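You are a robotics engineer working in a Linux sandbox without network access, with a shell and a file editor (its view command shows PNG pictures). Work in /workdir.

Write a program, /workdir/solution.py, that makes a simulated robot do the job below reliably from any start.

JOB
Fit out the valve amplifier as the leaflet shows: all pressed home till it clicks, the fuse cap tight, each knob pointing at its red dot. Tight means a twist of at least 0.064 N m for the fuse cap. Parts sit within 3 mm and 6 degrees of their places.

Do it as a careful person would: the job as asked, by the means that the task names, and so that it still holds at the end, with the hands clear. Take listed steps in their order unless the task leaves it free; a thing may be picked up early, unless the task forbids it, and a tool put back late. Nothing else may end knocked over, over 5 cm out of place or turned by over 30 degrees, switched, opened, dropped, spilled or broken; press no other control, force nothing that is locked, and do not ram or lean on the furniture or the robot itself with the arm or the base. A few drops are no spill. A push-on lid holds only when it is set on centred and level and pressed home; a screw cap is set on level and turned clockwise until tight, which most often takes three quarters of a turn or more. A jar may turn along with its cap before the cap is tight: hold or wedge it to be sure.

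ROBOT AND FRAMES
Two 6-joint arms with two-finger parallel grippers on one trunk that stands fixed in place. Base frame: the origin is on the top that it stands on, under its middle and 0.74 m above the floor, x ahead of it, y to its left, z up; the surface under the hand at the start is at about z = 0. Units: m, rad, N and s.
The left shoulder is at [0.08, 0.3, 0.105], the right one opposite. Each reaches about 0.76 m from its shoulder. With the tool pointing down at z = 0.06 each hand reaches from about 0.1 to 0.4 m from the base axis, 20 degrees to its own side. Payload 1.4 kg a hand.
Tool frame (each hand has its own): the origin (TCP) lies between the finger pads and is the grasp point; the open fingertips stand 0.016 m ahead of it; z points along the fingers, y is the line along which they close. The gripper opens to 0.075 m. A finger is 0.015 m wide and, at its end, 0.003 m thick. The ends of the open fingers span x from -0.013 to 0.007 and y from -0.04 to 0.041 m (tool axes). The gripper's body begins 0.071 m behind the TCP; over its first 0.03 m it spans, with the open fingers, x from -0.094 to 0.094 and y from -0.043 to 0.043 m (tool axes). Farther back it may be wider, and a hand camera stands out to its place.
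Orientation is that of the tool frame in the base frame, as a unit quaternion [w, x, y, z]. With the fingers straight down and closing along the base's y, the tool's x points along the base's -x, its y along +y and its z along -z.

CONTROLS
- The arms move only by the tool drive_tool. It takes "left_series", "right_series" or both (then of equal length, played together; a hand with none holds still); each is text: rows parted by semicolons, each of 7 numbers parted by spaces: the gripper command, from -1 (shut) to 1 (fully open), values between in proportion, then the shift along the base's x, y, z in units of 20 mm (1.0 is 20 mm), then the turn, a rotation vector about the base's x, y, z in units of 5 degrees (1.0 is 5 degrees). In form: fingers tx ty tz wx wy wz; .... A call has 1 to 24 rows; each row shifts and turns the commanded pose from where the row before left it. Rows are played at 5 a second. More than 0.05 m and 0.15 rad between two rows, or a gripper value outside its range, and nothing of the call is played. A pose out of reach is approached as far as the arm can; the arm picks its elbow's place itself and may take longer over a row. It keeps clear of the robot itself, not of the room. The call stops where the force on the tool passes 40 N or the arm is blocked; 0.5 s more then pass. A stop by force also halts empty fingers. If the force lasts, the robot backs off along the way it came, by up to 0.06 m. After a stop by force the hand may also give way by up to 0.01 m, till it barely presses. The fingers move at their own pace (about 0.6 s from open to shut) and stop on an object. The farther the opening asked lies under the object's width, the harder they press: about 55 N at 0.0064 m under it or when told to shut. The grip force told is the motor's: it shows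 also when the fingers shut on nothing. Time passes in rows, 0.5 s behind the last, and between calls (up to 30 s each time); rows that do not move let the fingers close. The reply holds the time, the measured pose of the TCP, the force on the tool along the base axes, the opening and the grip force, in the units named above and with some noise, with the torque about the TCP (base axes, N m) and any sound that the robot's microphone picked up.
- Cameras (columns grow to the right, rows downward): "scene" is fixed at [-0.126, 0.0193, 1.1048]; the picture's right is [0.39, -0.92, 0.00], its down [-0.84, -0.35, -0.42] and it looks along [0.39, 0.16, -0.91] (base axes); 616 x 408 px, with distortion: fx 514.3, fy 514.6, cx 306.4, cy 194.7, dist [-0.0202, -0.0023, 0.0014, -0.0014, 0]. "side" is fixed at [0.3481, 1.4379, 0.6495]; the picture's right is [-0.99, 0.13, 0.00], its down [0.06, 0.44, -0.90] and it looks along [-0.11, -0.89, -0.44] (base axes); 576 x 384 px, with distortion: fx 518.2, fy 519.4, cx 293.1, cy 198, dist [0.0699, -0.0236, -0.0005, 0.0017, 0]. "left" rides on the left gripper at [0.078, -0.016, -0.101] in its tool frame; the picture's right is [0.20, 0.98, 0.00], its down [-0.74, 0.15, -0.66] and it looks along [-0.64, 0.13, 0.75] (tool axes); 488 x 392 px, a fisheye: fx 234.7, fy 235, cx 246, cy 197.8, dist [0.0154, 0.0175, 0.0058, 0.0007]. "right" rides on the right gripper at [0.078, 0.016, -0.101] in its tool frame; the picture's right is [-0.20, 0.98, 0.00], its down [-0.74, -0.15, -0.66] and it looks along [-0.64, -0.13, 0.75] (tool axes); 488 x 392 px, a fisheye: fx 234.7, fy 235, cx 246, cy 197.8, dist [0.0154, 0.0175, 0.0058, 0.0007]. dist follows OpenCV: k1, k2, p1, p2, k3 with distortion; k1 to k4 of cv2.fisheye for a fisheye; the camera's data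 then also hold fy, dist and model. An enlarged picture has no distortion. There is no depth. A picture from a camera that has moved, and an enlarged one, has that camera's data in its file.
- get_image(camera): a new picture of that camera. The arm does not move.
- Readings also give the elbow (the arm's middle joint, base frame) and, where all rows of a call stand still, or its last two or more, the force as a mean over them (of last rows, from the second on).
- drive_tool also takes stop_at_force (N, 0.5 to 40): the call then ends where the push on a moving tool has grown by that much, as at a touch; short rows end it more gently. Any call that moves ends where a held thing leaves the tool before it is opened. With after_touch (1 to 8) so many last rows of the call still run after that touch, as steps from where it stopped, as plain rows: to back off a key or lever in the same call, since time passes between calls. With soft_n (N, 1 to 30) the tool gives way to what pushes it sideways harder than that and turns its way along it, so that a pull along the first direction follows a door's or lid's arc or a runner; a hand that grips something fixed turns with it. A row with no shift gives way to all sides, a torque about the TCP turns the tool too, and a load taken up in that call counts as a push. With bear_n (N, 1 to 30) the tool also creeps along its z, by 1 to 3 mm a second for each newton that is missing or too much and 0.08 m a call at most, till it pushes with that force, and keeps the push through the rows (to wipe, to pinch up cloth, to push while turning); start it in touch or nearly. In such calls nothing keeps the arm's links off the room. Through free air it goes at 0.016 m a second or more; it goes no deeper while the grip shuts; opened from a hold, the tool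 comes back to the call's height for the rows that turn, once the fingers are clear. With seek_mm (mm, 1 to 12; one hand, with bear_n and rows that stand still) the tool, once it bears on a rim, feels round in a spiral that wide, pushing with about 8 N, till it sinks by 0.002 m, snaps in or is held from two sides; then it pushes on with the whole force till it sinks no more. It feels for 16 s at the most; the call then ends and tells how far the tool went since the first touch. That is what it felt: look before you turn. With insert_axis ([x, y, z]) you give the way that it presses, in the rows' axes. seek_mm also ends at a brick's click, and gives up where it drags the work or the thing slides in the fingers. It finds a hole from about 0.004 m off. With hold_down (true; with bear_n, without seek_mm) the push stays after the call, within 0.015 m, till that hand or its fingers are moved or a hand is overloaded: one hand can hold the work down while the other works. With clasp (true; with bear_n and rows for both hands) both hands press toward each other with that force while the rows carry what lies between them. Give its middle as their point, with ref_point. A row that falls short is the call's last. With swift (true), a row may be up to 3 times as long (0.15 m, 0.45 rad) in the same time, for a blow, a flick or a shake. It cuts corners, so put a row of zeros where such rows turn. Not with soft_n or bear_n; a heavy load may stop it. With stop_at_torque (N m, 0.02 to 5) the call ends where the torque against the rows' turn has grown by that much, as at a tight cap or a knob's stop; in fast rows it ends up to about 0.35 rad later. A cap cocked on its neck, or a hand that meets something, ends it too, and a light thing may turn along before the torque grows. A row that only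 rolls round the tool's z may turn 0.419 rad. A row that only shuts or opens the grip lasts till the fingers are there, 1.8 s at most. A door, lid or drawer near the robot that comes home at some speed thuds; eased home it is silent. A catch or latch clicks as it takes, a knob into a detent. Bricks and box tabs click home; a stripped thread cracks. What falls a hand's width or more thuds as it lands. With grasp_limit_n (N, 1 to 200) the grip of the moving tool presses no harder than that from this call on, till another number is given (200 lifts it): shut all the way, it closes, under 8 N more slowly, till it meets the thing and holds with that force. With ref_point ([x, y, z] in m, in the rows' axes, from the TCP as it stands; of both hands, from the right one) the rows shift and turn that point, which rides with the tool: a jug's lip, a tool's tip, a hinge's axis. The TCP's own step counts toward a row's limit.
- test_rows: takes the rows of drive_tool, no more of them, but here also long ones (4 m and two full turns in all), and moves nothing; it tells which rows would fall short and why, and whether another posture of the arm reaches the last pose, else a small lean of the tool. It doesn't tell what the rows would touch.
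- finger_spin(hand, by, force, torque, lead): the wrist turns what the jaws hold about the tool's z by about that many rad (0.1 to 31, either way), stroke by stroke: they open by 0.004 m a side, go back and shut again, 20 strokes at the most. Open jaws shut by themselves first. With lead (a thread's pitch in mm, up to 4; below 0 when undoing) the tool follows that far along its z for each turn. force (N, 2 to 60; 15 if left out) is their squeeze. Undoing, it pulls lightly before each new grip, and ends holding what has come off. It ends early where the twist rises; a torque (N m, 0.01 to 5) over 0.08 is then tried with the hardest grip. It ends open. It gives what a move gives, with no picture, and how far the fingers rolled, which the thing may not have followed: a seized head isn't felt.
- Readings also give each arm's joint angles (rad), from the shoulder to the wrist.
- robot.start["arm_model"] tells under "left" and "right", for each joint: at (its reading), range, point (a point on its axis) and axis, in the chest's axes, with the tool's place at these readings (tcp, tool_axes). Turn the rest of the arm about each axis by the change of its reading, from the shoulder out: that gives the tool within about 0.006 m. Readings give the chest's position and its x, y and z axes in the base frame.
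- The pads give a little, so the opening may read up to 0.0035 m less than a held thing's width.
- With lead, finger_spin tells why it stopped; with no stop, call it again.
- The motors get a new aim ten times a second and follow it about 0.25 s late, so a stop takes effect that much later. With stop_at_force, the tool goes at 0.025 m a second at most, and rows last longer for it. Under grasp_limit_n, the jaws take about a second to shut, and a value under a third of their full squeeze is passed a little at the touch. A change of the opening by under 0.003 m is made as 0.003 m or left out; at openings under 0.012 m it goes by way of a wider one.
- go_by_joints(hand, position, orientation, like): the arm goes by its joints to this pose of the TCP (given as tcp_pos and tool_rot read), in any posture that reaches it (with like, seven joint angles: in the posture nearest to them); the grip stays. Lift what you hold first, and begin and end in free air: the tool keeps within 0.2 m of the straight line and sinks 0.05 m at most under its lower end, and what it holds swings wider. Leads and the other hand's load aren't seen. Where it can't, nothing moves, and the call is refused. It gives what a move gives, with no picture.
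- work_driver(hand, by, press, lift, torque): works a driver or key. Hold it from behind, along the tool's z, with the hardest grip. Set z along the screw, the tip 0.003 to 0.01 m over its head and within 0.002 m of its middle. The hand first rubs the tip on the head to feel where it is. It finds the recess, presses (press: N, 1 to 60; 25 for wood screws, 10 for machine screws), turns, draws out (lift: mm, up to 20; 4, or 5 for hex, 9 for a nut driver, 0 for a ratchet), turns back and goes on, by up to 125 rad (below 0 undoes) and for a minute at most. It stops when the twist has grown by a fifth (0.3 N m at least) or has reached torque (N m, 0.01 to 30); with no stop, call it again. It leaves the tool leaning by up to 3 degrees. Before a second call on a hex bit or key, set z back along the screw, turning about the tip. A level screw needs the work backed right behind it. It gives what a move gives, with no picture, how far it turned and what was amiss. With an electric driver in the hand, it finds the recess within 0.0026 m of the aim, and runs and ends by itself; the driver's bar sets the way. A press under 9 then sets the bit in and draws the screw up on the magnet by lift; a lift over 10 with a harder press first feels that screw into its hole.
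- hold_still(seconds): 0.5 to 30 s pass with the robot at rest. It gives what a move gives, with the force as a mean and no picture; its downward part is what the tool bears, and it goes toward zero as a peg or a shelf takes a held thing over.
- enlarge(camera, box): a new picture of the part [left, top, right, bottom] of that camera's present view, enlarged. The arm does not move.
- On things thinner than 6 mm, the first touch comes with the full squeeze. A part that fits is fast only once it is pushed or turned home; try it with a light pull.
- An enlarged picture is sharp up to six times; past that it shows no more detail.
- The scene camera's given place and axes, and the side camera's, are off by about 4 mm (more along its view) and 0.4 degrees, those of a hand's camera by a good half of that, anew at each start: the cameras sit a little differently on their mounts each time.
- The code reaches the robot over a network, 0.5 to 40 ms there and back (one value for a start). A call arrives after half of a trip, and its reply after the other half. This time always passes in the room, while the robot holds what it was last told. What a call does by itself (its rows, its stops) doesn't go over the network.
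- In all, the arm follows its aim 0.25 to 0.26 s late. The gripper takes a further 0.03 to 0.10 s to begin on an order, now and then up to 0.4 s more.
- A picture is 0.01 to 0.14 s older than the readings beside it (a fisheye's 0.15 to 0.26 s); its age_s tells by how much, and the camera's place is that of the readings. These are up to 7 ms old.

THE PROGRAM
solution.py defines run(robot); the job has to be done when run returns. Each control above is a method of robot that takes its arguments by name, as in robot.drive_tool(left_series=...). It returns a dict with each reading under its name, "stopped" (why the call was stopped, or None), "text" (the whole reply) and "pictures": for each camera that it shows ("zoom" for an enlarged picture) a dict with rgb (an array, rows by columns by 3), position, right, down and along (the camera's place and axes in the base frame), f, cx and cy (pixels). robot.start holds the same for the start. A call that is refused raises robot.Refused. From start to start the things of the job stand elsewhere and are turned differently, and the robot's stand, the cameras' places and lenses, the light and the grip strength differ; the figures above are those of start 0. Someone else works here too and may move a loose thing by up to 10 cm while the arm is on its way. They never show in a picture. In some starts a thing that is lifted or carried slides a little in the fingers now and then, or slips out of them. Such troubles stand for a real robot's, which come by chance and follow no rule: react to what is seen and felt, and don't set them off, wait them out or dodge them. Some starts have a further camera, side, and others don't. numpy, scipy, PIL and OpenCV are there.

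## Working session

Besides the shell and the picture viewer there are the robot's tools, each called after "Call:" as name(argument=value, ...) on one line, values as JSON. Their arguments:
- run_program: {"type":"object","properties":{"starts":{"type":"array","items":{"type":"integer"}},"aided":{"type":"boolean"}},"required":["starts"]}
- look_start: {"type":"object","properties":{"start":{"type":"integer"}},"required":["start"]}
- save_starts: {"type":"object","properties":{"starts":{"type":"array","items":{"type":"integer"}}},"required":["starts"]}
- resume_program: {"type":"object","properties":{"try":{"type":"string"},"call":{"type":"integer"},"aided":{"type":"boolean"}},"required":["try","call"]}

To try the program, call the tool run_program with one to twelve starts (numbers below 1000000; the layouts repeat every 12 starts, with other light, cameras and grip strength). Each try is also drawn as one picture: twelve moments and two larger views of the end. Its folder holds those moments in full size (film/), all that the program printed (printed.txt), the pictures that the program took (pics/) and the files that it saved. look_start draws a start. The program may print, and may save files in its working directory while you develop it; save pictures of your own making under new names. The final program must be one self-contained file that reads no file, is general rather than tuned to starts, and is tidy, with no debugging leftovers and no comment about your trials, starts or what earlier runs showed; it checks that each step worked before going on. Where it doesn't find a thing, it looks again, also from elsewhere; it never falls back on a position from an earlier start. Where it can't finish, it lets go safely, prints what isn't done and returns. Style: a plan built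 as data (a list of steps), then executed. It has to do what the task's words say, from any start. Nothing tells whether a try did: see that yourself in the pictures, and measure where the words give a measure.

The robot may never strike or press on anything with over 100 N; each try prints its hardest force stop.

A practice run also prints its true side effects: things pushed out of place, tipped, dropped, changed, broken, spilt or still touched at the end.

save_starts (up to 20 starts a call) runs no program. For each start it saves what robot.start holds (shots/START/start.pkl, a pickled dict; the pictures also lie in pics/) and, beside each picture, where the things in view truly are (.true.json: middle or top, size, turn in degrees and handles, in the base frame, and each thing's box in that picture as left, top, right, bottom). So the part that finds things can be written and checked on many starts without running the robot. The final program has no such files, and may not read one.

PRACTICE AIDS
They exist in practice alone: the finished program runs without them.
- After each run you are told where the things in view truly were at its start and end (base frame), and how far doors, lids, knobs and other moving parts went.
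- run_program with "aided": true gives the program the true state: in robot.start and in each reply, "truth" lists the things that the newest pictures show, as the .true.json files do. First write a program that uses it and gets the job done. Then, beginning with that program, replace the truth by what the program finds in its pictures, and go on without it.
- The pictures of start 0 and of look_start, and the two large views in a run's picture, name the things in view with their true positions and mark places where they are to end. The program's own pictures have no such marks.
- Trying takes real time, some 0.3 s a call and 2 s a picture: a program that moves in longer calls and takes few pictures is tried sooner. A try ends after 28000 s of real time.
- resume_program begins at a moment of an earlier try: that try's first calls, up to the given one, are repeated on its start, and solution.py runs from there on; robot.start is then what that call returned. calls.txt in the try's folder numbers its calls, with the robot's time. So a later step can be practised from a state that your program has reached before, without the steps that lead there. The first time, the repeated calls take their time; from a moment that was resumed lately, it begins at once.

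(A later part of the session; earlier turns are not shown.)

```bash
cd /workdir; ls; wc -l src/*.py; cat mk.sh; cat src/a_geometry.py src/b_shape.py
```

```text
__pycache__
dev
mk.sh
pics
runs
shots
solution.py
src
start0
  116 src/a_geometry.py
  148 src/b_shape.py
  246 src/c_vision.py
  183 src/d_models.py
  133 src/e_kinematics.py
  175 src/f_arm.py
  184 src/g_bench.py
  499 src/h_job.py
  263 src/i_work.py
 1947 total
#!/bin/sh
cd /workdir; cat src/[a-y]*.py dev/hooks.py "$@" > solution.py; python -m py_compile solution.py
import itertools
import re
from collections import namedtuple

import cv2
import numpy as np
from scipy.spatial import ConvexHull
from scipy.spatial.transform import Rotation

MM = 0.001
DEG = np.pi / 180
UP = np.array([0.0, 0.0, 1.0])
YAWS = np.arange(24) * 15 * DEG


class Failure(Exception):
    """Something that did not work out."""


# ---------------------------------------------------------------- geometry

def turn(axis, angle):
    """Rotation matrix (or a stack of them) about a coordinate axis."""
    c, s = np.cos(angle), np.sin(angle)
    i, j = (axis + 1) % 3, (axis + 2) % 3
    R = np.zeros(np.shape(angle) + (3, 3))
    R[..., axis, axis] = 1
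    R[..., i, i], R[..., j, j], R[..., j, i], R[..., i, j] = c, c, s, -s
    return R


def frame(R=np.eye(3), p=(0, 0, 0)):
    T = np.zeros(np.broadcast_shapes(np.shape(R)[:-2], np.shape(p)[:-1]) + (4, 4))
    T[..., :3, :3], T[..., :3, 3], T[..., 3, 3] = R, p, 1
    return T


def shift(x, y, z):
    return frame(p=(x, y, z))


def above(pose, height):
    return shift(0, 0, height) @ pose


def flat(x, y, yaw, z=0.0):
    return frame(turn(2, yaw), (x, y, z))


def inv(T):
    return frame(T[:3, :3].T, -T[:3, :3].T @ T[:3, 3])


def apply(T, points):
    return np.asarray(points) @ T[:3, :3].T + T[:3, 3]


def rotvec(R):
    return Rotation.from_matrix(R).as_rotvec()


def rotmat(v):
    return Rotation.from_rotvec(v).as_matrix()


def nudge(d):
    """The small motion (shift, rotation vector) as a frame."""
    return frame(rotmat(d[3:6]), d[:3])


def twist(T):
    return np.r_[T[:3, 3], rotvec(T[:3, :3])]


def yaw_of(T):
    return np.arctan2(T[1, 0], T[0, 0])


def tilt_of(T):
    return np.arccos(np.clip(T[2, 2], -1, 1))


def place_of(T):
    return np.r_[T[:2, 3], yaw_of(T)]


def wrap(angle):
    return (angle + np.pi) % (2 * np.pi) - np.pi


def norm(v):
    return np.linalg.norm(v, axis=-1)


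def unit(v):
    return v / (norm(v)[..., None] + 1e-12)


def swing(a, b):
    """The least rotation that takes direction a to direction b."""
    axis = np.cross(a, b)
    return rotmat(unit(axis) * np.arctan2(norm(axis), a @ b))


def spread_of(millimetres, degrees):
    return np.diag(np.r_[np.array(millimetres) * MM, np.array(degrees) * DEG] ** 2)


def carry_spread(T):
    """Maps a small motion given in frame T to the same motion in T's parent."""
    R, A = T[:3, :3], np.zeros((6, 6))
    A[:3, :3] = A[3:, 3:] = R
    A[:3, 3:] = np.cross(T[:3, 3], R.T).T
    return A


# ---------------------------------------------------------------- shapes

# A crease shows where so many of its two faces are turned to the eye.
CONVEX, CONCAVE, SMOOTH = (False, True, True), (False, False, True), (False, True, False)


class Shape:
    """A rigid thing: the edges that it shows and the solids that hide others. Built in mm."""

    def __init__(self):
        self.creases = np.zeros((0, 4, 3))
        self.shows = np.zeros((0, 3), bool)
        self.walls = np.zeros((0, 6))
        self.tubes = np.zeros((0, 6))
        self.hulls = []

    def crease(self, points, tangents, face_a, face_b, shows=CONVEX):
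        new = np.stack(np.broadcast_arrays(points * MM, tangents, face_a, face_b), 1)
        self.creases = np.concatenate([self.creases, new])
        self.shows = np.r_[self.shows, np.tile(shows, (len(new), 1))]
        return self

    def ring(self, x, y, r, z, face_a=(0, 1), face_b=(0, 1), shows=CONVEX):
        """A level circle between two faces, whose normals are given as (outward, upward)."""
        count = 24 if r < 6.1 else 48
        a = (np.arange(count) + 0.5) * 2 * np.pi / count
        out = np.c_[np.cos(a), np.sin(a), 0 * a]
        return self.crease(out * r + (x, y, z), np.cross(UP, out), out * face_a[0] + UP * face_a[1],
                           out * face_b[0] + UP * face_b[1], shows)

    def line(self, a, b, face_a=UP, face_b=UP, step=4.0):
        a, b = np.array(a, float), np.array(b, float)
        count = max(2, round(norm(b - a) / step))
        along = (np.arange(count)[:, None] + 0.5) / count
        return self.crease(a + (b - a) * along, unit(b - a), np.array(face_a), np.array(face_b))

    def lathe(self, x, y, profile, smooth=(), solid=True):
        """A turned body. The profile (r, z) runs up the outside, over the top and down any bore."""
        profile = np.array(profile, float)
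        steps = unit(np.diff(profile, axis=0))
        faces = np.c_[steps[:, 1], -steps[:, 0]]
        for k, (r, z) in enumerate(profile):
            a, b = faces[max(k - 1, 0)], faces[min(k, len(faces) - 1)]
            bend = a[0] * b[1] - a[1] * b[0]
            if r > 0 and (k not in smooth or bend > 0):
                self.ring(x, y, r, z, a, b, SMOOTH if k in smooth else CONVEX if bend >= 0 else CONCAVE)
        bores = [(min(p[1], q[1]), p[0]) for p, q in zip(profile, profile[1:]) if q[1] < p[1]]
        bore = max([r for _, r in bores], default=-1)
        for p, q, face in zip(profile, profile[1:], faces):
            if q[1] > p[1]:
                count = max(1, round(norm(q - p) / 1.7))
                at = p + (q - p) * (np.arange(count)[:, None] + 0.5) / count
                new = np.c_[np.tile((x, y), (count, 1)) * MM, at * MM, np.tile(face, (count, 1))]
                self.walls = np.r_[self.walls, new]
                slices = np.linspace(p, q, int(abs(q[0] - p[0]) / 1.3) + 2) if solid else []
                for a, b in zip(slices, slices[1:]):
                    self.tubes = np.r_[self.tubes, np.array([[x, y, a[1], b[1], bore, min(a[0], b[0])]]) * MM]
        return self

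    def hull(self, corners):
        self.hulls.append(np.unique(ConvexHull(np.array(corners) * MM).equations.round(9), axis=0))
        return self

    def box(self, x0, x1, y0, y1, z0, z1):
        return self.hull(list(itertools.product((x0, x1), (y0, y1), (z0, z1))))

    def post(self, x, y, r, z0, z1):
        self.tubes = np.r_[self.tubes, np.array([[x, y, z0, z1, -1, r]]) * MM]
        return self

    def prism(self, outline, z0, z1, step=4.0, foot=True, solid=True):
        """An upright body over a convex outline that runs anticlockwise."""
        outline = np.array(outline, float)
        sides = np.cross(unit(np.c_[np.roll(outline, -1, 0) - outline, np.zeros(len(outline))]), UP)
        for k, (a, b) in enumerate(zip(outline, np.roll(outline, -1, 0))):
            self.line((*a, z1), (*b, z1), UP, sides[k], step=step)
            if foot:
                self.line((*a, z0), (*b, z0), sides[k], sides[k], step=step)
                self.line((*a, z0), (*a, z1), sides[k - 1], sides[k], step=step)
        return self.hull([(*p, z) for p in outline for z in (z0, z1)]) if solid else self

    def add(self, other, pose):
        """Takes in another shape that stands upright at pose."""
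        creases = other.creases @ pose[:3, :3].T
        creases[:, 0] += pose[:3, 3]
        walls, tubes = other.walls.copy(), other.tubes.copy()
        for rows, levels in ((walls, slice(3, 4)), (tubes, slice(2, 4))):
            rows[:, :2] = rows[:, :2] @ pose[:2, :2].T + pose[:2, 3]
            rows[:, levels] += pose[2, 3]
        self.creases, self.shows = np.concatenate([self.creases, creases]), np.r_[self.shows, other.shows]
        self.walls, self.tubes = np.r_[self.walls, walls], np.r_[self.tubes, tubes]
        self.hulls += [planes @ inv(pose) for planes in other.hulls]
        return self

    def gaps(self, points):
        """About how far each point lies outside each of the solids."""
        x, y, z0, z1, _, r = self.tubes.T[:, :, None]
        beside = np.hypot(points[:, 0] - x, points[:, 1] - y) - r
        beyond = np.maximum(z0 - points[:, 2], points[:, 2] - z1)
        gaps = [(planes[:, :3] @ points.T + planes[:, 3:]).max(0) for planes in self.hulls]
        return np.array([*gaps, *np.maximum(beside, beyond)])

    def edges(self, eye):
        """Edge points and tangents as seen from eye, and which of them face it."""
        points, tangents, face_a, face_b = self.creases.transpose(1, 0, 2)
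        ray = unit(eye - points)
        facing = sum((ray * face).sum(1) > 0.03 for face in (face_a, face_b))
        found = [(points, tangents, self.shows[np.arange(len(points)), facing])]
        x, y, r, z, out, up = self.walls.T
        cosine = (r - up * (eye[2] - z) / out) / np.hypot(eye[0] - x, eye[1] - y)
        for side in (-1, 1):
            angle = np.arctan2(eye[1] - y, eye[0] - x) + side * np.arccos(np.clip(cosine, -1, 1))
            c, s = np.cos(angle), np.sin(angle)
            points = np.c_[x + r * c, y + r * s, z]
            found.append((points, unit(np.cross(np.c_[out * c, out * s, up], points - eye)), abs(cosine) < 0.97))
        return [np.concatenate(column) for column in zip(*found)]

    def hides(self, points, eye, margin=-0.15 * MM):
        """Which points this shape, grown by margin, hides from eye."""
        ray = eye - points
        hidden = np.zeros(len(points), bool)
        if len(self.tubes):
            x, y, z0, z1, inner, outer = self.tubes.T[:, :, None]
            rise = np.where(abs(ray[:, 2]) < 1e-9, 1e-9, ray[:, 2])
            ta, tb = (z0 - margin - points[:, 2]) / rise, (z1 + margin - points[:, 2]) / rise
            first, last = np.maximum(np.minimum(ta, tb), 0), np.minimum(np.maximum(ta, tb), 1)
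            dx, dy = points[:, 0] - x, points[:, 1] - y
            nearest = -(dx * ray[:, 0] + dy * ray[:, 1]) / (ray[:, 0] ** 2 + ray[:, 1] ** 2 + 1e-12)
            near, start, end = (np.hypot(dx + t * ray[:, 0], dy + t * ray[:, 1])
                                for t in (np.clip(nearest, first, last), first, last))
            hidden |= ((last > first) & (near < outer + margin) & (np.maximum(start, end) > inner - margin)).any(0)
        for planes in self.hulls:
            gap = points @ planes[:, :3].T + planes[:, 3] - margin
            rate = ray @ planes[:, :3].T
            t = -gap / np.where(abs(rate) < 1e-12, 1e-12, rate)
            enter = np.where(rate <= -1e-12, t, 0).max(1).clip(0)
            hidden |= np.where(rate > -1e-12, t, 1).min(1).clip(None, 1) > enter
        return hidden


def rectangle(x0, x1, y0, y1):
    return [(x0, y0), (x1, y0), (x1, y1), (x0, y1)]


def polygon(x, y, r, corners, start):
    return [(x + r * np.cos(a), y + r * np.sin(a)) for a in start + np.arange(corners) * 2 * np.pi / corners]
```

```bash
cd /workdir; cat src/c_vision.py src/d_models.py
```

```text
# ---------------------------------------------------------------- pictures and edge fitting

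class Picture:
    """A picture with its lens. Points are given in the camera's own frame."""

    def __init__(self, data):
        self.data, self.rgb, self.maps, self.faintest = data, data["rgb"], {}, 0.07
        self.height, self.width = self.rgb.shape[:2]
        self.fisheye = data.get("model") == "fisheye"
        axes = Rotation.from_matrix(np.c_[data["right"], data["down"], data["along"]]).as_matrix()
        self.pose = frame(axes, data["position"])
        red, green, blue = cv2.split(np.log(cv2.GaussianBlur(self.rgb.astype(np.float32), (0, 0), 0.6) + 25))
        chroma = [cv2.GaussianBlur(c, (0, 0), 0.7) for c in (2.0 * (red - green), 1.2 * (green - blue))]
        self.tones = cv2.merge([0.3 * red + 0.5 * green + 0.2 * blue] + chroma)

    def project(self, points):
        x, y, z = np.moveaxis(np.asarray(points), -1, 0)
        lens = self.data
        if self.fisheye:
            r = np.hypot(x, y) + 1e-12
            angle = np.arctan2(r, z)
            scale = angle * np.polyval([*lens["dist"][::-1], 1], angle ** 2) / r
            x, y = x * scale, y * scale
        else:
            x, y = x / np.maximum(z, 1e-4), y / np.maximum(z, 1e-4)
            if "dist" in lens:
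                k1, k2, p1, p2, k3 = lens["dist"]
                r = np.minimum(x * x + y * y, 1.5)
                gain = np.polyval([k3, k2, k1, 1], r)
                x, y = (x * gain + 2 * p1 * x * y + p2 * (r + 2 * x * x),
                        y * gain + 2 * p2 * x * y + p1 * (r + 2 * y * y))
        return np.stack([lens["cx"] + lens["f"] * x, lens["cy"] + lens.get("fy", lens["f"]) * y], -1) + PIXEL_ORIGIN

    def ray(self, pixel):
        ray = np.array([0.0, 0.0, 1.0])
        for _ in range(5):
            ray[:2] += (pixel - self.project(ray)) / self.data["f"]
        return unit(ray)

    def inside(self, pixels, border=3):
        u, v = np.moveaxis(pixels, -1, 0)
        good = (u > border) & (u < self.width - 1 - border) & (v > border) & (v < self.height - 1 - border)
        if self.fisheye:
            good &= np.hypot(u - self.data["cx"], v - self.data["cy"]) < 0.515 * self.width - border
        return good

    def sample(self, pixels, image=None):
        pixels = pixels.astype(np.float32)
        return cv2.remap(self.tones if image is None else image, pixels[..., 0], pixels[..., 1],
                         cv2.INTER_LINEAR, borderMode=cv2.BORDER_REPLICATE)

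    def contrast(self, pixels, normals, offsets):
        """How much the picture changes across each edge, at each offset along its normal."""
        tangents = normals[:, ::-1] * (1, -1)
        at = pixels[:, None] + normals[:, None] * offsets[:, None]
        across = sum(self.sample(at + (0.75 * normals + k * tangents)[:, None])
                     - self.sample(at + (k * tangents - 0.75 * normals)[:, None]) for k in (-1.3, 0, 1.3))
        return norm(across) / 3 * self.inside(at)


class Camera:
    def __init__(self, robot, name):
        self.robot, self.name = robot, name

    def wide(self):
        return Picture(self.robot.get_image(camera=self.name)["pictures"][self.name])

    def close_up(self, wide, points, widest=200):
        """An enlarged picture of the part of the view that holds these points (camera's frame)."""
        pixels = wide.project(points)
        low, high = pixels.min(0), pixels.max(0)
        half = np.clip((high - low).max() / 2 + 8, 40, widest / 2)
        middle = np.clip((low + high) / 2, half + 1, np.array([wide.width, wide.height]) - half - 1)
        box = [int(v) for v in (*middle - half, *middle + half)]
        return Picture(self.robot.enlarge(camera=self.name, box=box)["pictures"]["zoom"])


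PIXEL_ORIGIN = -0.5
Edges = namedtuple("Edges", "picture index points pixels normals slope share")
Fit = namedtuple("Fit", "pose spread share count")


def visible_edges(picture, shape, pose, covers=()):
    """The shape's edges in a picture, with how far each moves (px) as the shape moves in its own frame."""
    eye = inv(pose)[:3, 3]
    points, tangents, facing = shape.edges(eye)
    placed = apply(pose, points)
    shown = np.flatnonzero(facing)
    shown = shown[~shape.hides(points[shown], eye)]
    index = shown[picture.inside(picture.project(placed[shown])) & (placed[shown, 2] > 0.01)]
    for cover, cover_pose, margin in covers:
        back = inv(cover_pose)
        index = index[~cover.hides(apply(back, placed[index]), back[:3, 3], margin)]
    points, placed = points[index], placed[index]
    pixels = picture.project(placed)
    moves = np.stack([picture.project(placed + 1e-5 * axis) - pixels for axis in pose[:3, :3].T], 1) / 1e-5
    normals = unit(np.einsum("nk,nkj->nj", tangents[index], moves))[:, ::-1] * (1, -1)
    slope = np.einsum("nkj,nj->nk", moves, normals)
    return Edges(picture, index, points, pixels, normals, np.c_[slope, np.cross(points, slope)],
                 len(index) / max(len(shown), 1))


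def edge_peaks(edges, reach, keep=4):
    """The strongest few changes along each edge's normal: their offsets and their clearness (0 to 1)."""
    offsets = np.arange(-reach - 1, reach + 1.01, 0.5)
    g = edges.picture.contrast(edges.pixels, edges.normals, offsets)
    left, mid, right = g[:, :-2], g[:, 1:-1], g[:, 2:]
    strength = np.where((mid > left) & (mid >= right) & (left > 0) & (right > 0), mid, 0)
    where = offsets[1:-1] + 0.25 * (right - left) / np.maximum(2 * mid - left - right, 1e-9)
    best = np.argsort(-strength, 1)[:, :keep]
    strength = np.take_along_axis(strength, best, 1)
    return np.take_along_axis(where, best, 1), strength ** 2 / (strength ** 2 + edges.picture.faintest ** 2)


def settle(pictures, shape, pose, prior, spread, covers, widths):
    """Pulls a pose onto the nearest edges, narrowing the search through the widths (px of a plain picture)."""
    trust = np.linalg.inv(spread)
    share, count, known = 0.0, 0, trust
    for width in widths:
        parts = []
        for picture in pictures:
            edges = visible_edges(picture, shape, pose, covers)
            if len(edges.index):
                zoom = 1.0 if "dist" in picture.data else np.sqrt(max(picture.data["f"] / 235, 1))
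                where, clear = edge_peaks(edges, np.ceil(2.5 * width * zoom + 1))
                parts.append((edges.slope / zoom, where / zoom, clear))
        if not parts:
            break
        slope, where, clear = (np.concatenate(column) for column in zip(*parts))
        off, step = twist(inv(prior) @ pose), np.zeros(6)
        for _ in range(4):
            miss = where - (slope @ step)[:, None]
            likely = clear * np.exp(-0.5 * (miss / width) ** 2)
            weight = likely / (likely.sum(1, keepdims=True) + 0.25) / (2.0 * width) ** 2
            known = trust + slope.T @ (slope * weight.sum(1)[:, None])
            step = np.linalg.solve(known, slope.T @ (weight * where).sum(1) - trust @ off)
        pose = pose @ nudge(step)
        share, count = likely.max(1).mean(), len(slope)
    return Fit(pose, np.linalg.inv(known), share, count)


def match(maps, edges, pose, steps, most=350):
    """How well the edges of a shape at pose meet the picture's, after each small step of the shape."""
    way = np.round(np.arctan2(edges.normals[:, 1], edges.normals[:, 0]) / np.pi * 8).astype(int) % 8
    pick = np.sort(np.unique((edges.pixels / 1.5).astype(int) @ (8, 1 << 16) + way, return_index=True)[1])
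    pick = pick[np.linspace(0, len(pick) - 1, min(len(pick), most)).astype(int)]
    points, pixels, picture = edges.points[pick], edges.pixels[pick], edges.picture
    moved = points + 1e-4 * np.concatenate([np.eye(3)[:, None] + 0 * points, np.cross(np.eye(3)[:, None], points)])
    moves = ((picture.project(apply(pose, moved)) - pixels) / 1e-4).astype(np.float32)
    steps, pixels = steps.astype(np.float32), pixels.astype(np.float32)
    u = pixels[:, 0] + steps @ moves[..., 0]
    v = (pixels[:, 1] + steps @ moves[..., 1]).clip(0, picture.height - 1) + np.float32(way[pick] * picture.height)
    return cv2.remap(maps, u, v, cv2.INTER_NEAREST).mean(1)


def rough_poses(picture, shape, prior, spread, covers):
    """Searches the poses that the spread allows and gives the few whose edges match best."""
    edges = visible_edges(picture, shape, prior, covers)
    if len(edges.index) < 12:
        return [prior]
    root = np.linalg.cholesky(spread)
    _, size, ways = np.linalg.svd(edges.slope @ root / np.sqrt(len(edges.index)), full_matrices=False)
    grain = 1.3
    while np.prod(2 * np.floor(2.6 * size / grain) + 1) > 24000:
        grain *= 1.1
    if size[0] < 0.8:
        return [prior]
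    grid = np.array(list(itertools.product(*[np.arange(-n, n + 1) * grain / max(s, 1e-9)
                                             for s, n in zip(size, np.floor(2.6 * size / grain))])))
    grid = grid[norm(grid) < 3.2]
    steps = grid @ ways @ root.T
    score = match(direction_maps(picture, grain), edges, prior, steps) * (1 - 0.015 * (grid ** 2).sum(1))
    found = []
    for _ in range(4):
        best = np.argmax(score)
        found.append(prior @ nudge(steps[best]))
        score[norm((grid - grid[best]) * size) < 2.2 * grain] = -1
    return found


def direction_maps(picture, grain):
    """For eight directions, where the picture has an edge across that direction and not along it."""
    if grain in picture.maps:
        return picture.maps[grain]
    gx, gy = (cv2.Sobel(picture.tones, cv2.CV_32F, i, 1 - i, scale=0.19) for i in (1, 0))
    xx, xy, yy = (gx * gx).sum(2), (gx * gy).sum(2), (gy * gy).sum(2)
    valid = picture.inside(np.dstack(np.meshgrid(np.arange(picture.width), np.arange(picture.height))))
    maps = []
    for a in np.arange(8) * np.pi / 8:
        aligned = ((xx - yy) * np.cos(2 * a) + 2 * xy * np.sin(2 * a)) / (xx + yy + picture.faintest ** 2)
        m = (valid * np.maximum(aligned, 0) ** 2).astype(np.float32)
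        maps.append(cv2.GaussianBlur(m, (0, 0), 0.6 * grain) - 0.7 * cv2.GaussianBlur(m, (0, 0), 3 * grain + 2))
    return picture.maps.setdefault(grain, np.concatenate(maps))


def fit_shape(pictures, shape, prior, spread, covers=(), start=None):
    """The pose of a shape in the camera's frame. The spread is the prior's, in the shape's own frame."""
    starts = rough_poses(pictures[0], shape, prior, spread, covers) if start is None else [start]
    tries = [settle(pictures[:1], shape, start, prior, spread, covers, (2.5, 1.6, 1.0, 0.8)) for start in starts]
    most = max(t.count for t in tries) + 1
    best = max(tries, key=lambda t: t.share * np.sqrt(t.count / most))
    return settle(pictures, shape, best.pose, prior, spread, covers, (1.0, 0.7, 0.5, 0.5))



def scan(picture, eye, shape, rest, area, yaws, grain):
    """Tries a resting shape all over an area (two corners) of the table. Gives rows of (score, x, y, yaw)."""
    maps, back, own = direction_maps(picture, grain), inv(eye), carry_spread(inv(rest))
    radius = norm(apply(rest, shape.creases[:, 0])[:, :2]).max()
    tile, found = 0.14 * norm(eye[:3, 3] - (*np.clip(eye[:2, 3], *area), rest[2, 3])), []
    for x, y in itertools.product(*[np.arange(low, high, tile) + tile / 2 for low, high in zip(*area)]):
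        middle = apply(back, (x, y, rest[2, 3]))
        if middle[2] < 0.05 or not picture.inside(picture.project(middle), -radius * picture.data["f"] / middle[2] / 2):
            continue
        pace = grain * norm(middle) / picture.data["f"]
        across = np.linspace(-tile / 2, tile / 2, int(tile / pace) + 2)
        count = int(2 * np.pi / len(yaws) * radius / pace) + 1 if len(yaws) > 1 else 1
        turns = ((np.arange(count) + 0.5) / count - 0.5) * 2 * np.pi / len(yaws)
        grid = np.stack(np.meshgrid(across, across, turns), -1).reshape(-1, 3)
        for yaw in yaws:
            pose = back @ flat(x, y, yaw) @ rest
            edges = visible_edges(picture, shape, pose)
            if len(edges.index) > 20:
                steps = np.c_[grid[:, :2] @ turn(2, yaw)[:2, :2], np.zeros((len(grid), 3)), grid[:, 2]] @ own.T
                score = match(maps, edges, pose, steps, 140) * np.sqrt(edges.share)
                found.append((score.max(), *(grid[np.argmax(score)] + (x, y, yaw))))
    return found


def likeness(picture, shape, pose, covers=()):
    """How clearly a picture shows the shape at this pose: near 0 for bare or cluttered ground."""
    edges = visible_edges(picture, shape, pose, covers)
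    if len(edges.index) < 12:
        return 0.0
    grain = 1.0 if "dist" in picture.data else np.sqrt(max(picture.data["f"] / 235, 1))
    return match(direction_maps(picture, grain), edges, pose, np.zeros((1, 6)), 600)[0] * np.sqrt(edges.share)


def pointer_turn(picture, pose):
    """By how much a knob's dark pointer line is turned from where its pose has it."""
    angles = np.arange(-180, 180) * DEG
    lines = np.array([[(x, y, 17.8) for y in np.linspace(3, 9, 13)] for x in (-2.3, -0.5, 0.5, 2.3)]) * MM
    points = apply(pose, np.einsum("aij,lpj->alpi", turn(2, angles), lines))
    tone = picture.sample(picture.project(points).reshape(len(angles), -1, 2))[..., 0].reshape(len(angles), 4, -1)
    return angles[np.argmax(np.minimum(tone[:, 0] - tone[:, 1], tone[:, 3] - tone[:, 2]).mean(1))]

# ---------------------------------------------------------------- the kit and the hand, in mm

DECK = 56.9
TRAY = 20.0
OCTAL_SOCKETS = [(-56, 48), (0, 48), (56, 48)]
NOVAL_SOCKETS = [(-132, -35), (-82, -14)]
SHAFTS = [(-40, -52), (15, -52), (70, -52)]
FUSE_HOLDER = (100, -12)
LAMP = (135, -52)


def chassis_shape():
    s = Shape().prism(rectangle(-169.9, 169.9, -89.8, 89.8), -DECK, -2.4, step=6, foot=False)
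    for x, y in OCTAL_SOCKETS:
        s.lathe(x, y, [(15.44, 0), (15.44, 11.05), (10.7, 11.05), (10.7, 0), (0, 0)], smooth=(3,))
    for x, y in NOVAL_SOCKETS:
        s.lathe(x, y, [(16.03, 0), (16.03, 1.7), (11.28, 1.7), (11.28, 11.34), (6.96, 11.34), (6.96, 2.4), (0, 2.4)],
                smooth=(0,))
    for x, y in SHAFTS:
        s.prism(polygon(x, y, 7.14, 6, np.pi / 6), 0, 2.64, step=2.4, foot=False)
        s.lathe(x, y, [(2.8, 2.64), (2.8, 13.7), (0, 13.7)]).ring(x, y + 19.5, 3.02, 0)
    s.lathe(*FUSE_HOLDER, [(10.42, 0), (10.42, 2.67), (6.14, 2.67), (6.14, 20.4), (3.57, 20.4), (3.57, 5)], smooth=(5,))
    s.prism(polygon(*LAMP, 10.15, 6, np.pi / 6), 0, 2.65, step=2.5, foot=False)
    s.lathe(*LAMP, [(4.7, 2.65), (4.7, 11), (0, 11)])
    for x, y in itertools.product((-160, 160), (5, -80)):
        s.ring(x, y, 2.57, 0.65)
    for x in (-128, 128):
        s.prism(rectangle(x - 34.9, x + 34.9, 35.3, 68.6), 0, 57).box(x - 28, x + 28, 22, 84, 0, 53)
    return s


def tray_shape(half_width, holes):
    s = Shape().prism(rectangle(-half_width, half_width, -90, 90), -TRAY, 0, step=3)
    for x, y, r in holes:
        s.ring(x, y, r, 0)
    return s


def easel_shape():
    """The leaflet's sheet, with its dark view from above, leaning on its stand."""
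    def on_sheet(outline):
        return [(x, -96 + 0.523 * up, 14 + 0.852 * up) for x, up in outline]

    sheet, face = on_sheet(rectangle(-210, 210, 0, 297)), np.array([0, -0.852, 0.523])
    s = Shape().hull(sheet + [(x, y, 0) for x in (-210, 210) for y in (-96, 97)])
    for outline, step in ((sheet, 14), (on_sheet(rectangle(36, 164, 11, 77.5)), 4)):
        for a, b in zip(outline, np.roll(outline, 1, 0)):
            s.line(a, b, face, face, step=step)
    return s


def turned_shape(profile, smooth=(), bore=None):
    """A turned body on a flat foot, which may have a bore."""
    s = Shape().lathe(0, 0, [(0, 0), *profile], [k + 1 for k in smooth])
    return s.ring(0, 0, bore, 0, (0, -1), (0, -1)) if bore else s


def valve_shape(base, glass, plate, mica, levels, getter):
    low, high = levels
    s = turned_shape(base).lathe(0, 0, glass, smooth=range(9), solid=False)
    s.lathe(0, 0, [(plate, low), (plate, high - 0.3)], smooth=(1,)).ring(0, 0, mica, low)
    return s.lathe(0, 0, [(mica, high - 0.3), (mica, high), (0, high)], smooth=(0,)).lathe(0, 0, getter)


def knob_shape():
    s = turned_shape([(13.54, 0), (13.54, 3.2), (11.3, 3.2), (11.1, 15.8), (9.86, 17.7), (0, 17.7)], (3,), 3.2)
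    return s.prism(rectangle(-1.12, 1.12, 0, 11.45), 4, 17.85, step=0.8, foot=False, solid=False)


def fuse_shape():
    s = turned_shape([(3.14, 0), (3.14, 6), (2.96, 6)])
    return s.lathe(0, 0, [(2.96, 6), (2.96, 26)], smooth=(0, 1)).lathe(0, 0, [(3.14, 26), (3.14, 32), (0, 32)])


# A kind of part, upright about its foot: its bulk, the TCP's height on it and its width there,
# and the heights at which it can be gripped from the side.
Kind = namedtuple("Kind", "name shape radius low high hold width waists")


def kind(name, shape, sizes, waists):
    return Kind(name, shape, *(np.array(sizes) * MM), np.array(waists) * MM)


OUTPUT = kind("output valve", valve_shape(
    [(15.7, 0), (15.7, 17.9), (0, 17.9)], [(14.94, 17.9), (14.94, 64.3), (10.7, 72.7), (0, 75.5)],
    7.28, 9.78, (26.85, 56.7), [(13.38, 63.05), (11, 72.15), (0, 72.15)]),
    (15.7, -10, 75.5, 42, 30), (10, 28, 42, 56))
RECTIFIER = kind("rectifier valve", valve_shape(
    [(15.8, 0), (15.8, 17.8), (0, 17.8)], [(14.64, 17.8), (18.65, 47.7), (13.2, 61.2), (13.2, 71.8), (9.3, 79.5), (0, 82)],
    7.3, 9.79, (26.96, 56.6), [(11.63, 71.16), (8.5, 78.05), (0, 78.05)]),
    (18.7, -10, 82, 76.5, 27), (10, 30, 48, 68))
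PREAMP = kind("preamp valve", valve_shape(
    [(10.1, 0), (10.1, 2.65), (0, 2.65)], [(10.34, 2), (10.34, 39.5), (6, 45.5), (1.3, 50.3)],
    5.05, 6.76, (10.97, 31.3), [(9.3, 38.07), (5.37, 44), (0, 44)]),
    (10.4, -7, 50.3, 27, 20.7), (9, 21, 33))
SHIELD = kind("valve shield", turned_shape([(13.77, 0), (13.77, 62), (12.53, 64.2), (5.76, 64.2)], (1,), 12.4),
              (13.8, 0, 64.2, 38, 27.5), (10, 32, 52))
FUSE = kind("fuse", fuse_shape(), (3.2, 0, 32, 36, 6.3), (4, 16, 28))
CAP = kind("fuse cap", turned_shape([(10.1, 0), (10.1, 22.85), (8.82, 25.08), (0, 25.08)], (1,), 6.5),
           (10.2, 0, 25.1, 25, 20), (9, 16))
LENS = kind("pilot lens", turned_shape([(8.68, 0), (8.68, 10.2), (6.45, 15.5), (0, 17)], (1,), 5.4),
            (8.7, 0, 17, 18.5, 17.4), (6, 9))
KNOB = kind("knob", knob_shape(), (11.6, 0, 17.9, 21.5, 22.4), (8, 11))

# A thing that rests on the table: rest leads from its place there to its shape, and a search
# takes it for found at a likeness of clear.
Body = namedtuple("Body", "name shape rest clear")
TABLE = Body("table", Shape().box(-2000, 2000, -2000, 2000, -100, 0).post(0, 0, 45, 0, 900)
             .post(60, 300, 55, 0, 150).post(60, -300, 55, 0, 150), frame(), None)
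CHASSIS = Body("chassis", chassis_shape(), shift(0, 0, DECK * MM), 0.22)
BLOCK = Body("valve block", tray_shape(65, [(-35, -60, 11.14), (-35, 60, 11.14), (35, 0, 11.14)]),
             shift(0, 0, TRAY * MM), 0.18)
BOARD = Body("parts board", tray_shape(85, [(0, 0, 4.25)]), shift(0, 0, TRAY * MM), 0.26)
LEAFLET = Body("leaflet", easel_shape(), frame(), 0.4)
STANDS = (CHASSIS, BOARD, BLOCK)
STOCK = ([(OUTPUT, BLOCK, -35, y, 0) for y in (-60, 60)] + [(RECTIFIER, BLOCK, 35, 0, 0)]
         + [(PREAMP, BLOCK, 35, y, 0) for y in (-65, 65)] + [(SHIELD, BOARD, x, 62, 0) for x in (-58, 58)]
         + [(FUSE, BOARD, 0, 0, -12), (CAP, BOARD, 58, 0, 0), (LENS, BOARD, -58, 0, 0)]
         + [(KNOB, BOARD, x, -62, 0) for x in (-58, 0, 58)])

FINGER = np.array([(16, -6, 5, 3.0), (12, -7.7, 5.8, 3.6), (-15.7, -29, 5.9, 8.4), (-33, -43, 7, 17),
                   (-50, -92, 8, 24), (-70, -92, 8, 24)])


def bulk(part_kind):
    return Shape().post(0, 0, part_kind.radius / MM, part_kind.low / MM, part_kind.high / MM)


def middle(part_kind):
    return shift(0, 0, (part_kind.low + part_kind.high) / 2)


def tipped(part_kind, tilt):
    """The pose of a part whose top is tipped toward x, as it touches the ground with its middle over the origin."""
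    height = (part_kind.high - part_kind.low) / 2 * abs(np.cos(tilt)) + part_kind.radius * np.sin(tilt)
    return frame(turn(1, tilt), (0, 0, height)) @ inv(middle(part_kind))


def hand_shape(width):
    """The fingers' outline as the hand's camera sees it, and their solids."""
    s = Shape().box(-94, 8, -43, 43, -101, -62)
    for side in (-1, 1):
        def at(x, thick, z):
            return x, side * (width / MM / 2 + thick), z
        front, inner = (1, 0, 0), (0, -side, 0)
        s.line(at(-7.73, 0, 12), at(-39.51, 0, -30), inner, inner, step=2)
        s.line(at(-6, 0, 13.67), at(0, 0, 14.69), inner, inner, step=0.6)
        s.line(at(5.76, 3.77, 10), at(5.86, 8.4, -15.74), front, front, step=1)
        s.line(at(4.55, 0.4, 16.62), at(4.55, 2.4, 16.62), front, front, step=0.25)
    return s


def hand_solid(width):
    s = Shape().box(-94, 8, -43, 43, -101, -62)
    for side, pair in itertools.product((-1, 1), zip(FINGER, FINGER[1:])):
        s.hull([(x, side * (width / MM / 2 + t), z) for z, back, front, thick in pair
                for x in (back, front) for t in (0, thick)])
    return s


def hand_balls(width):
    """Balls (x, y, z, r; m) that line the hand."""
    balls = [(x, y, z, 6) for x in np.linspace(-88, 2, 7) for y in np.linspace(-37, 37, 6) for z in (-68, -95)]
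    balls += [(85, y, -110, 19) for y in (-17, 17)] + [(35, 0, -115, 14), (-44, 0, -125, 32), (-44, 0, -170, 36)]
    for z in (16, 11, 5, -2, -9, -16, -24, -33, -42, -50, -60):
        back, front, thick = (np.interp(-z, -FINGER[:, 0], FINGER[:, k]) for k in (1, 2, 3))
        balls += [(x, side * (width / MM / 2 + t), z, 0) for side in (-1, 1) for t in (0, thick)
                  for x in np.linspace(back, front, 3 + int((front - back) / 14))]
    return np.array(balls) * MM


def skin(part_kind, pose):
    """Points all round a part."""
    r, levels = part_kind.radius, np.linspace(part_kind.low, part_kind.high, 7)
    return apply(pose, [(r * np.cos(a), r * np.sin(a), z) for a in np.arange(8) * np.pi / 4 for z in levels])


def camera_mount(side):
    k = 1 if side == "left" else -1
    axes = np.c_[(0.2031 * k, 0.9792, 0), (-0.7381, 0.153 * k, -0.657), (-0.6433, 0.1335 * k, 0.7539)]
    return frame(Rotation.from_matrix(axes).as_matrix(), (0.078, -0.0165 * k, -0.1007))
```

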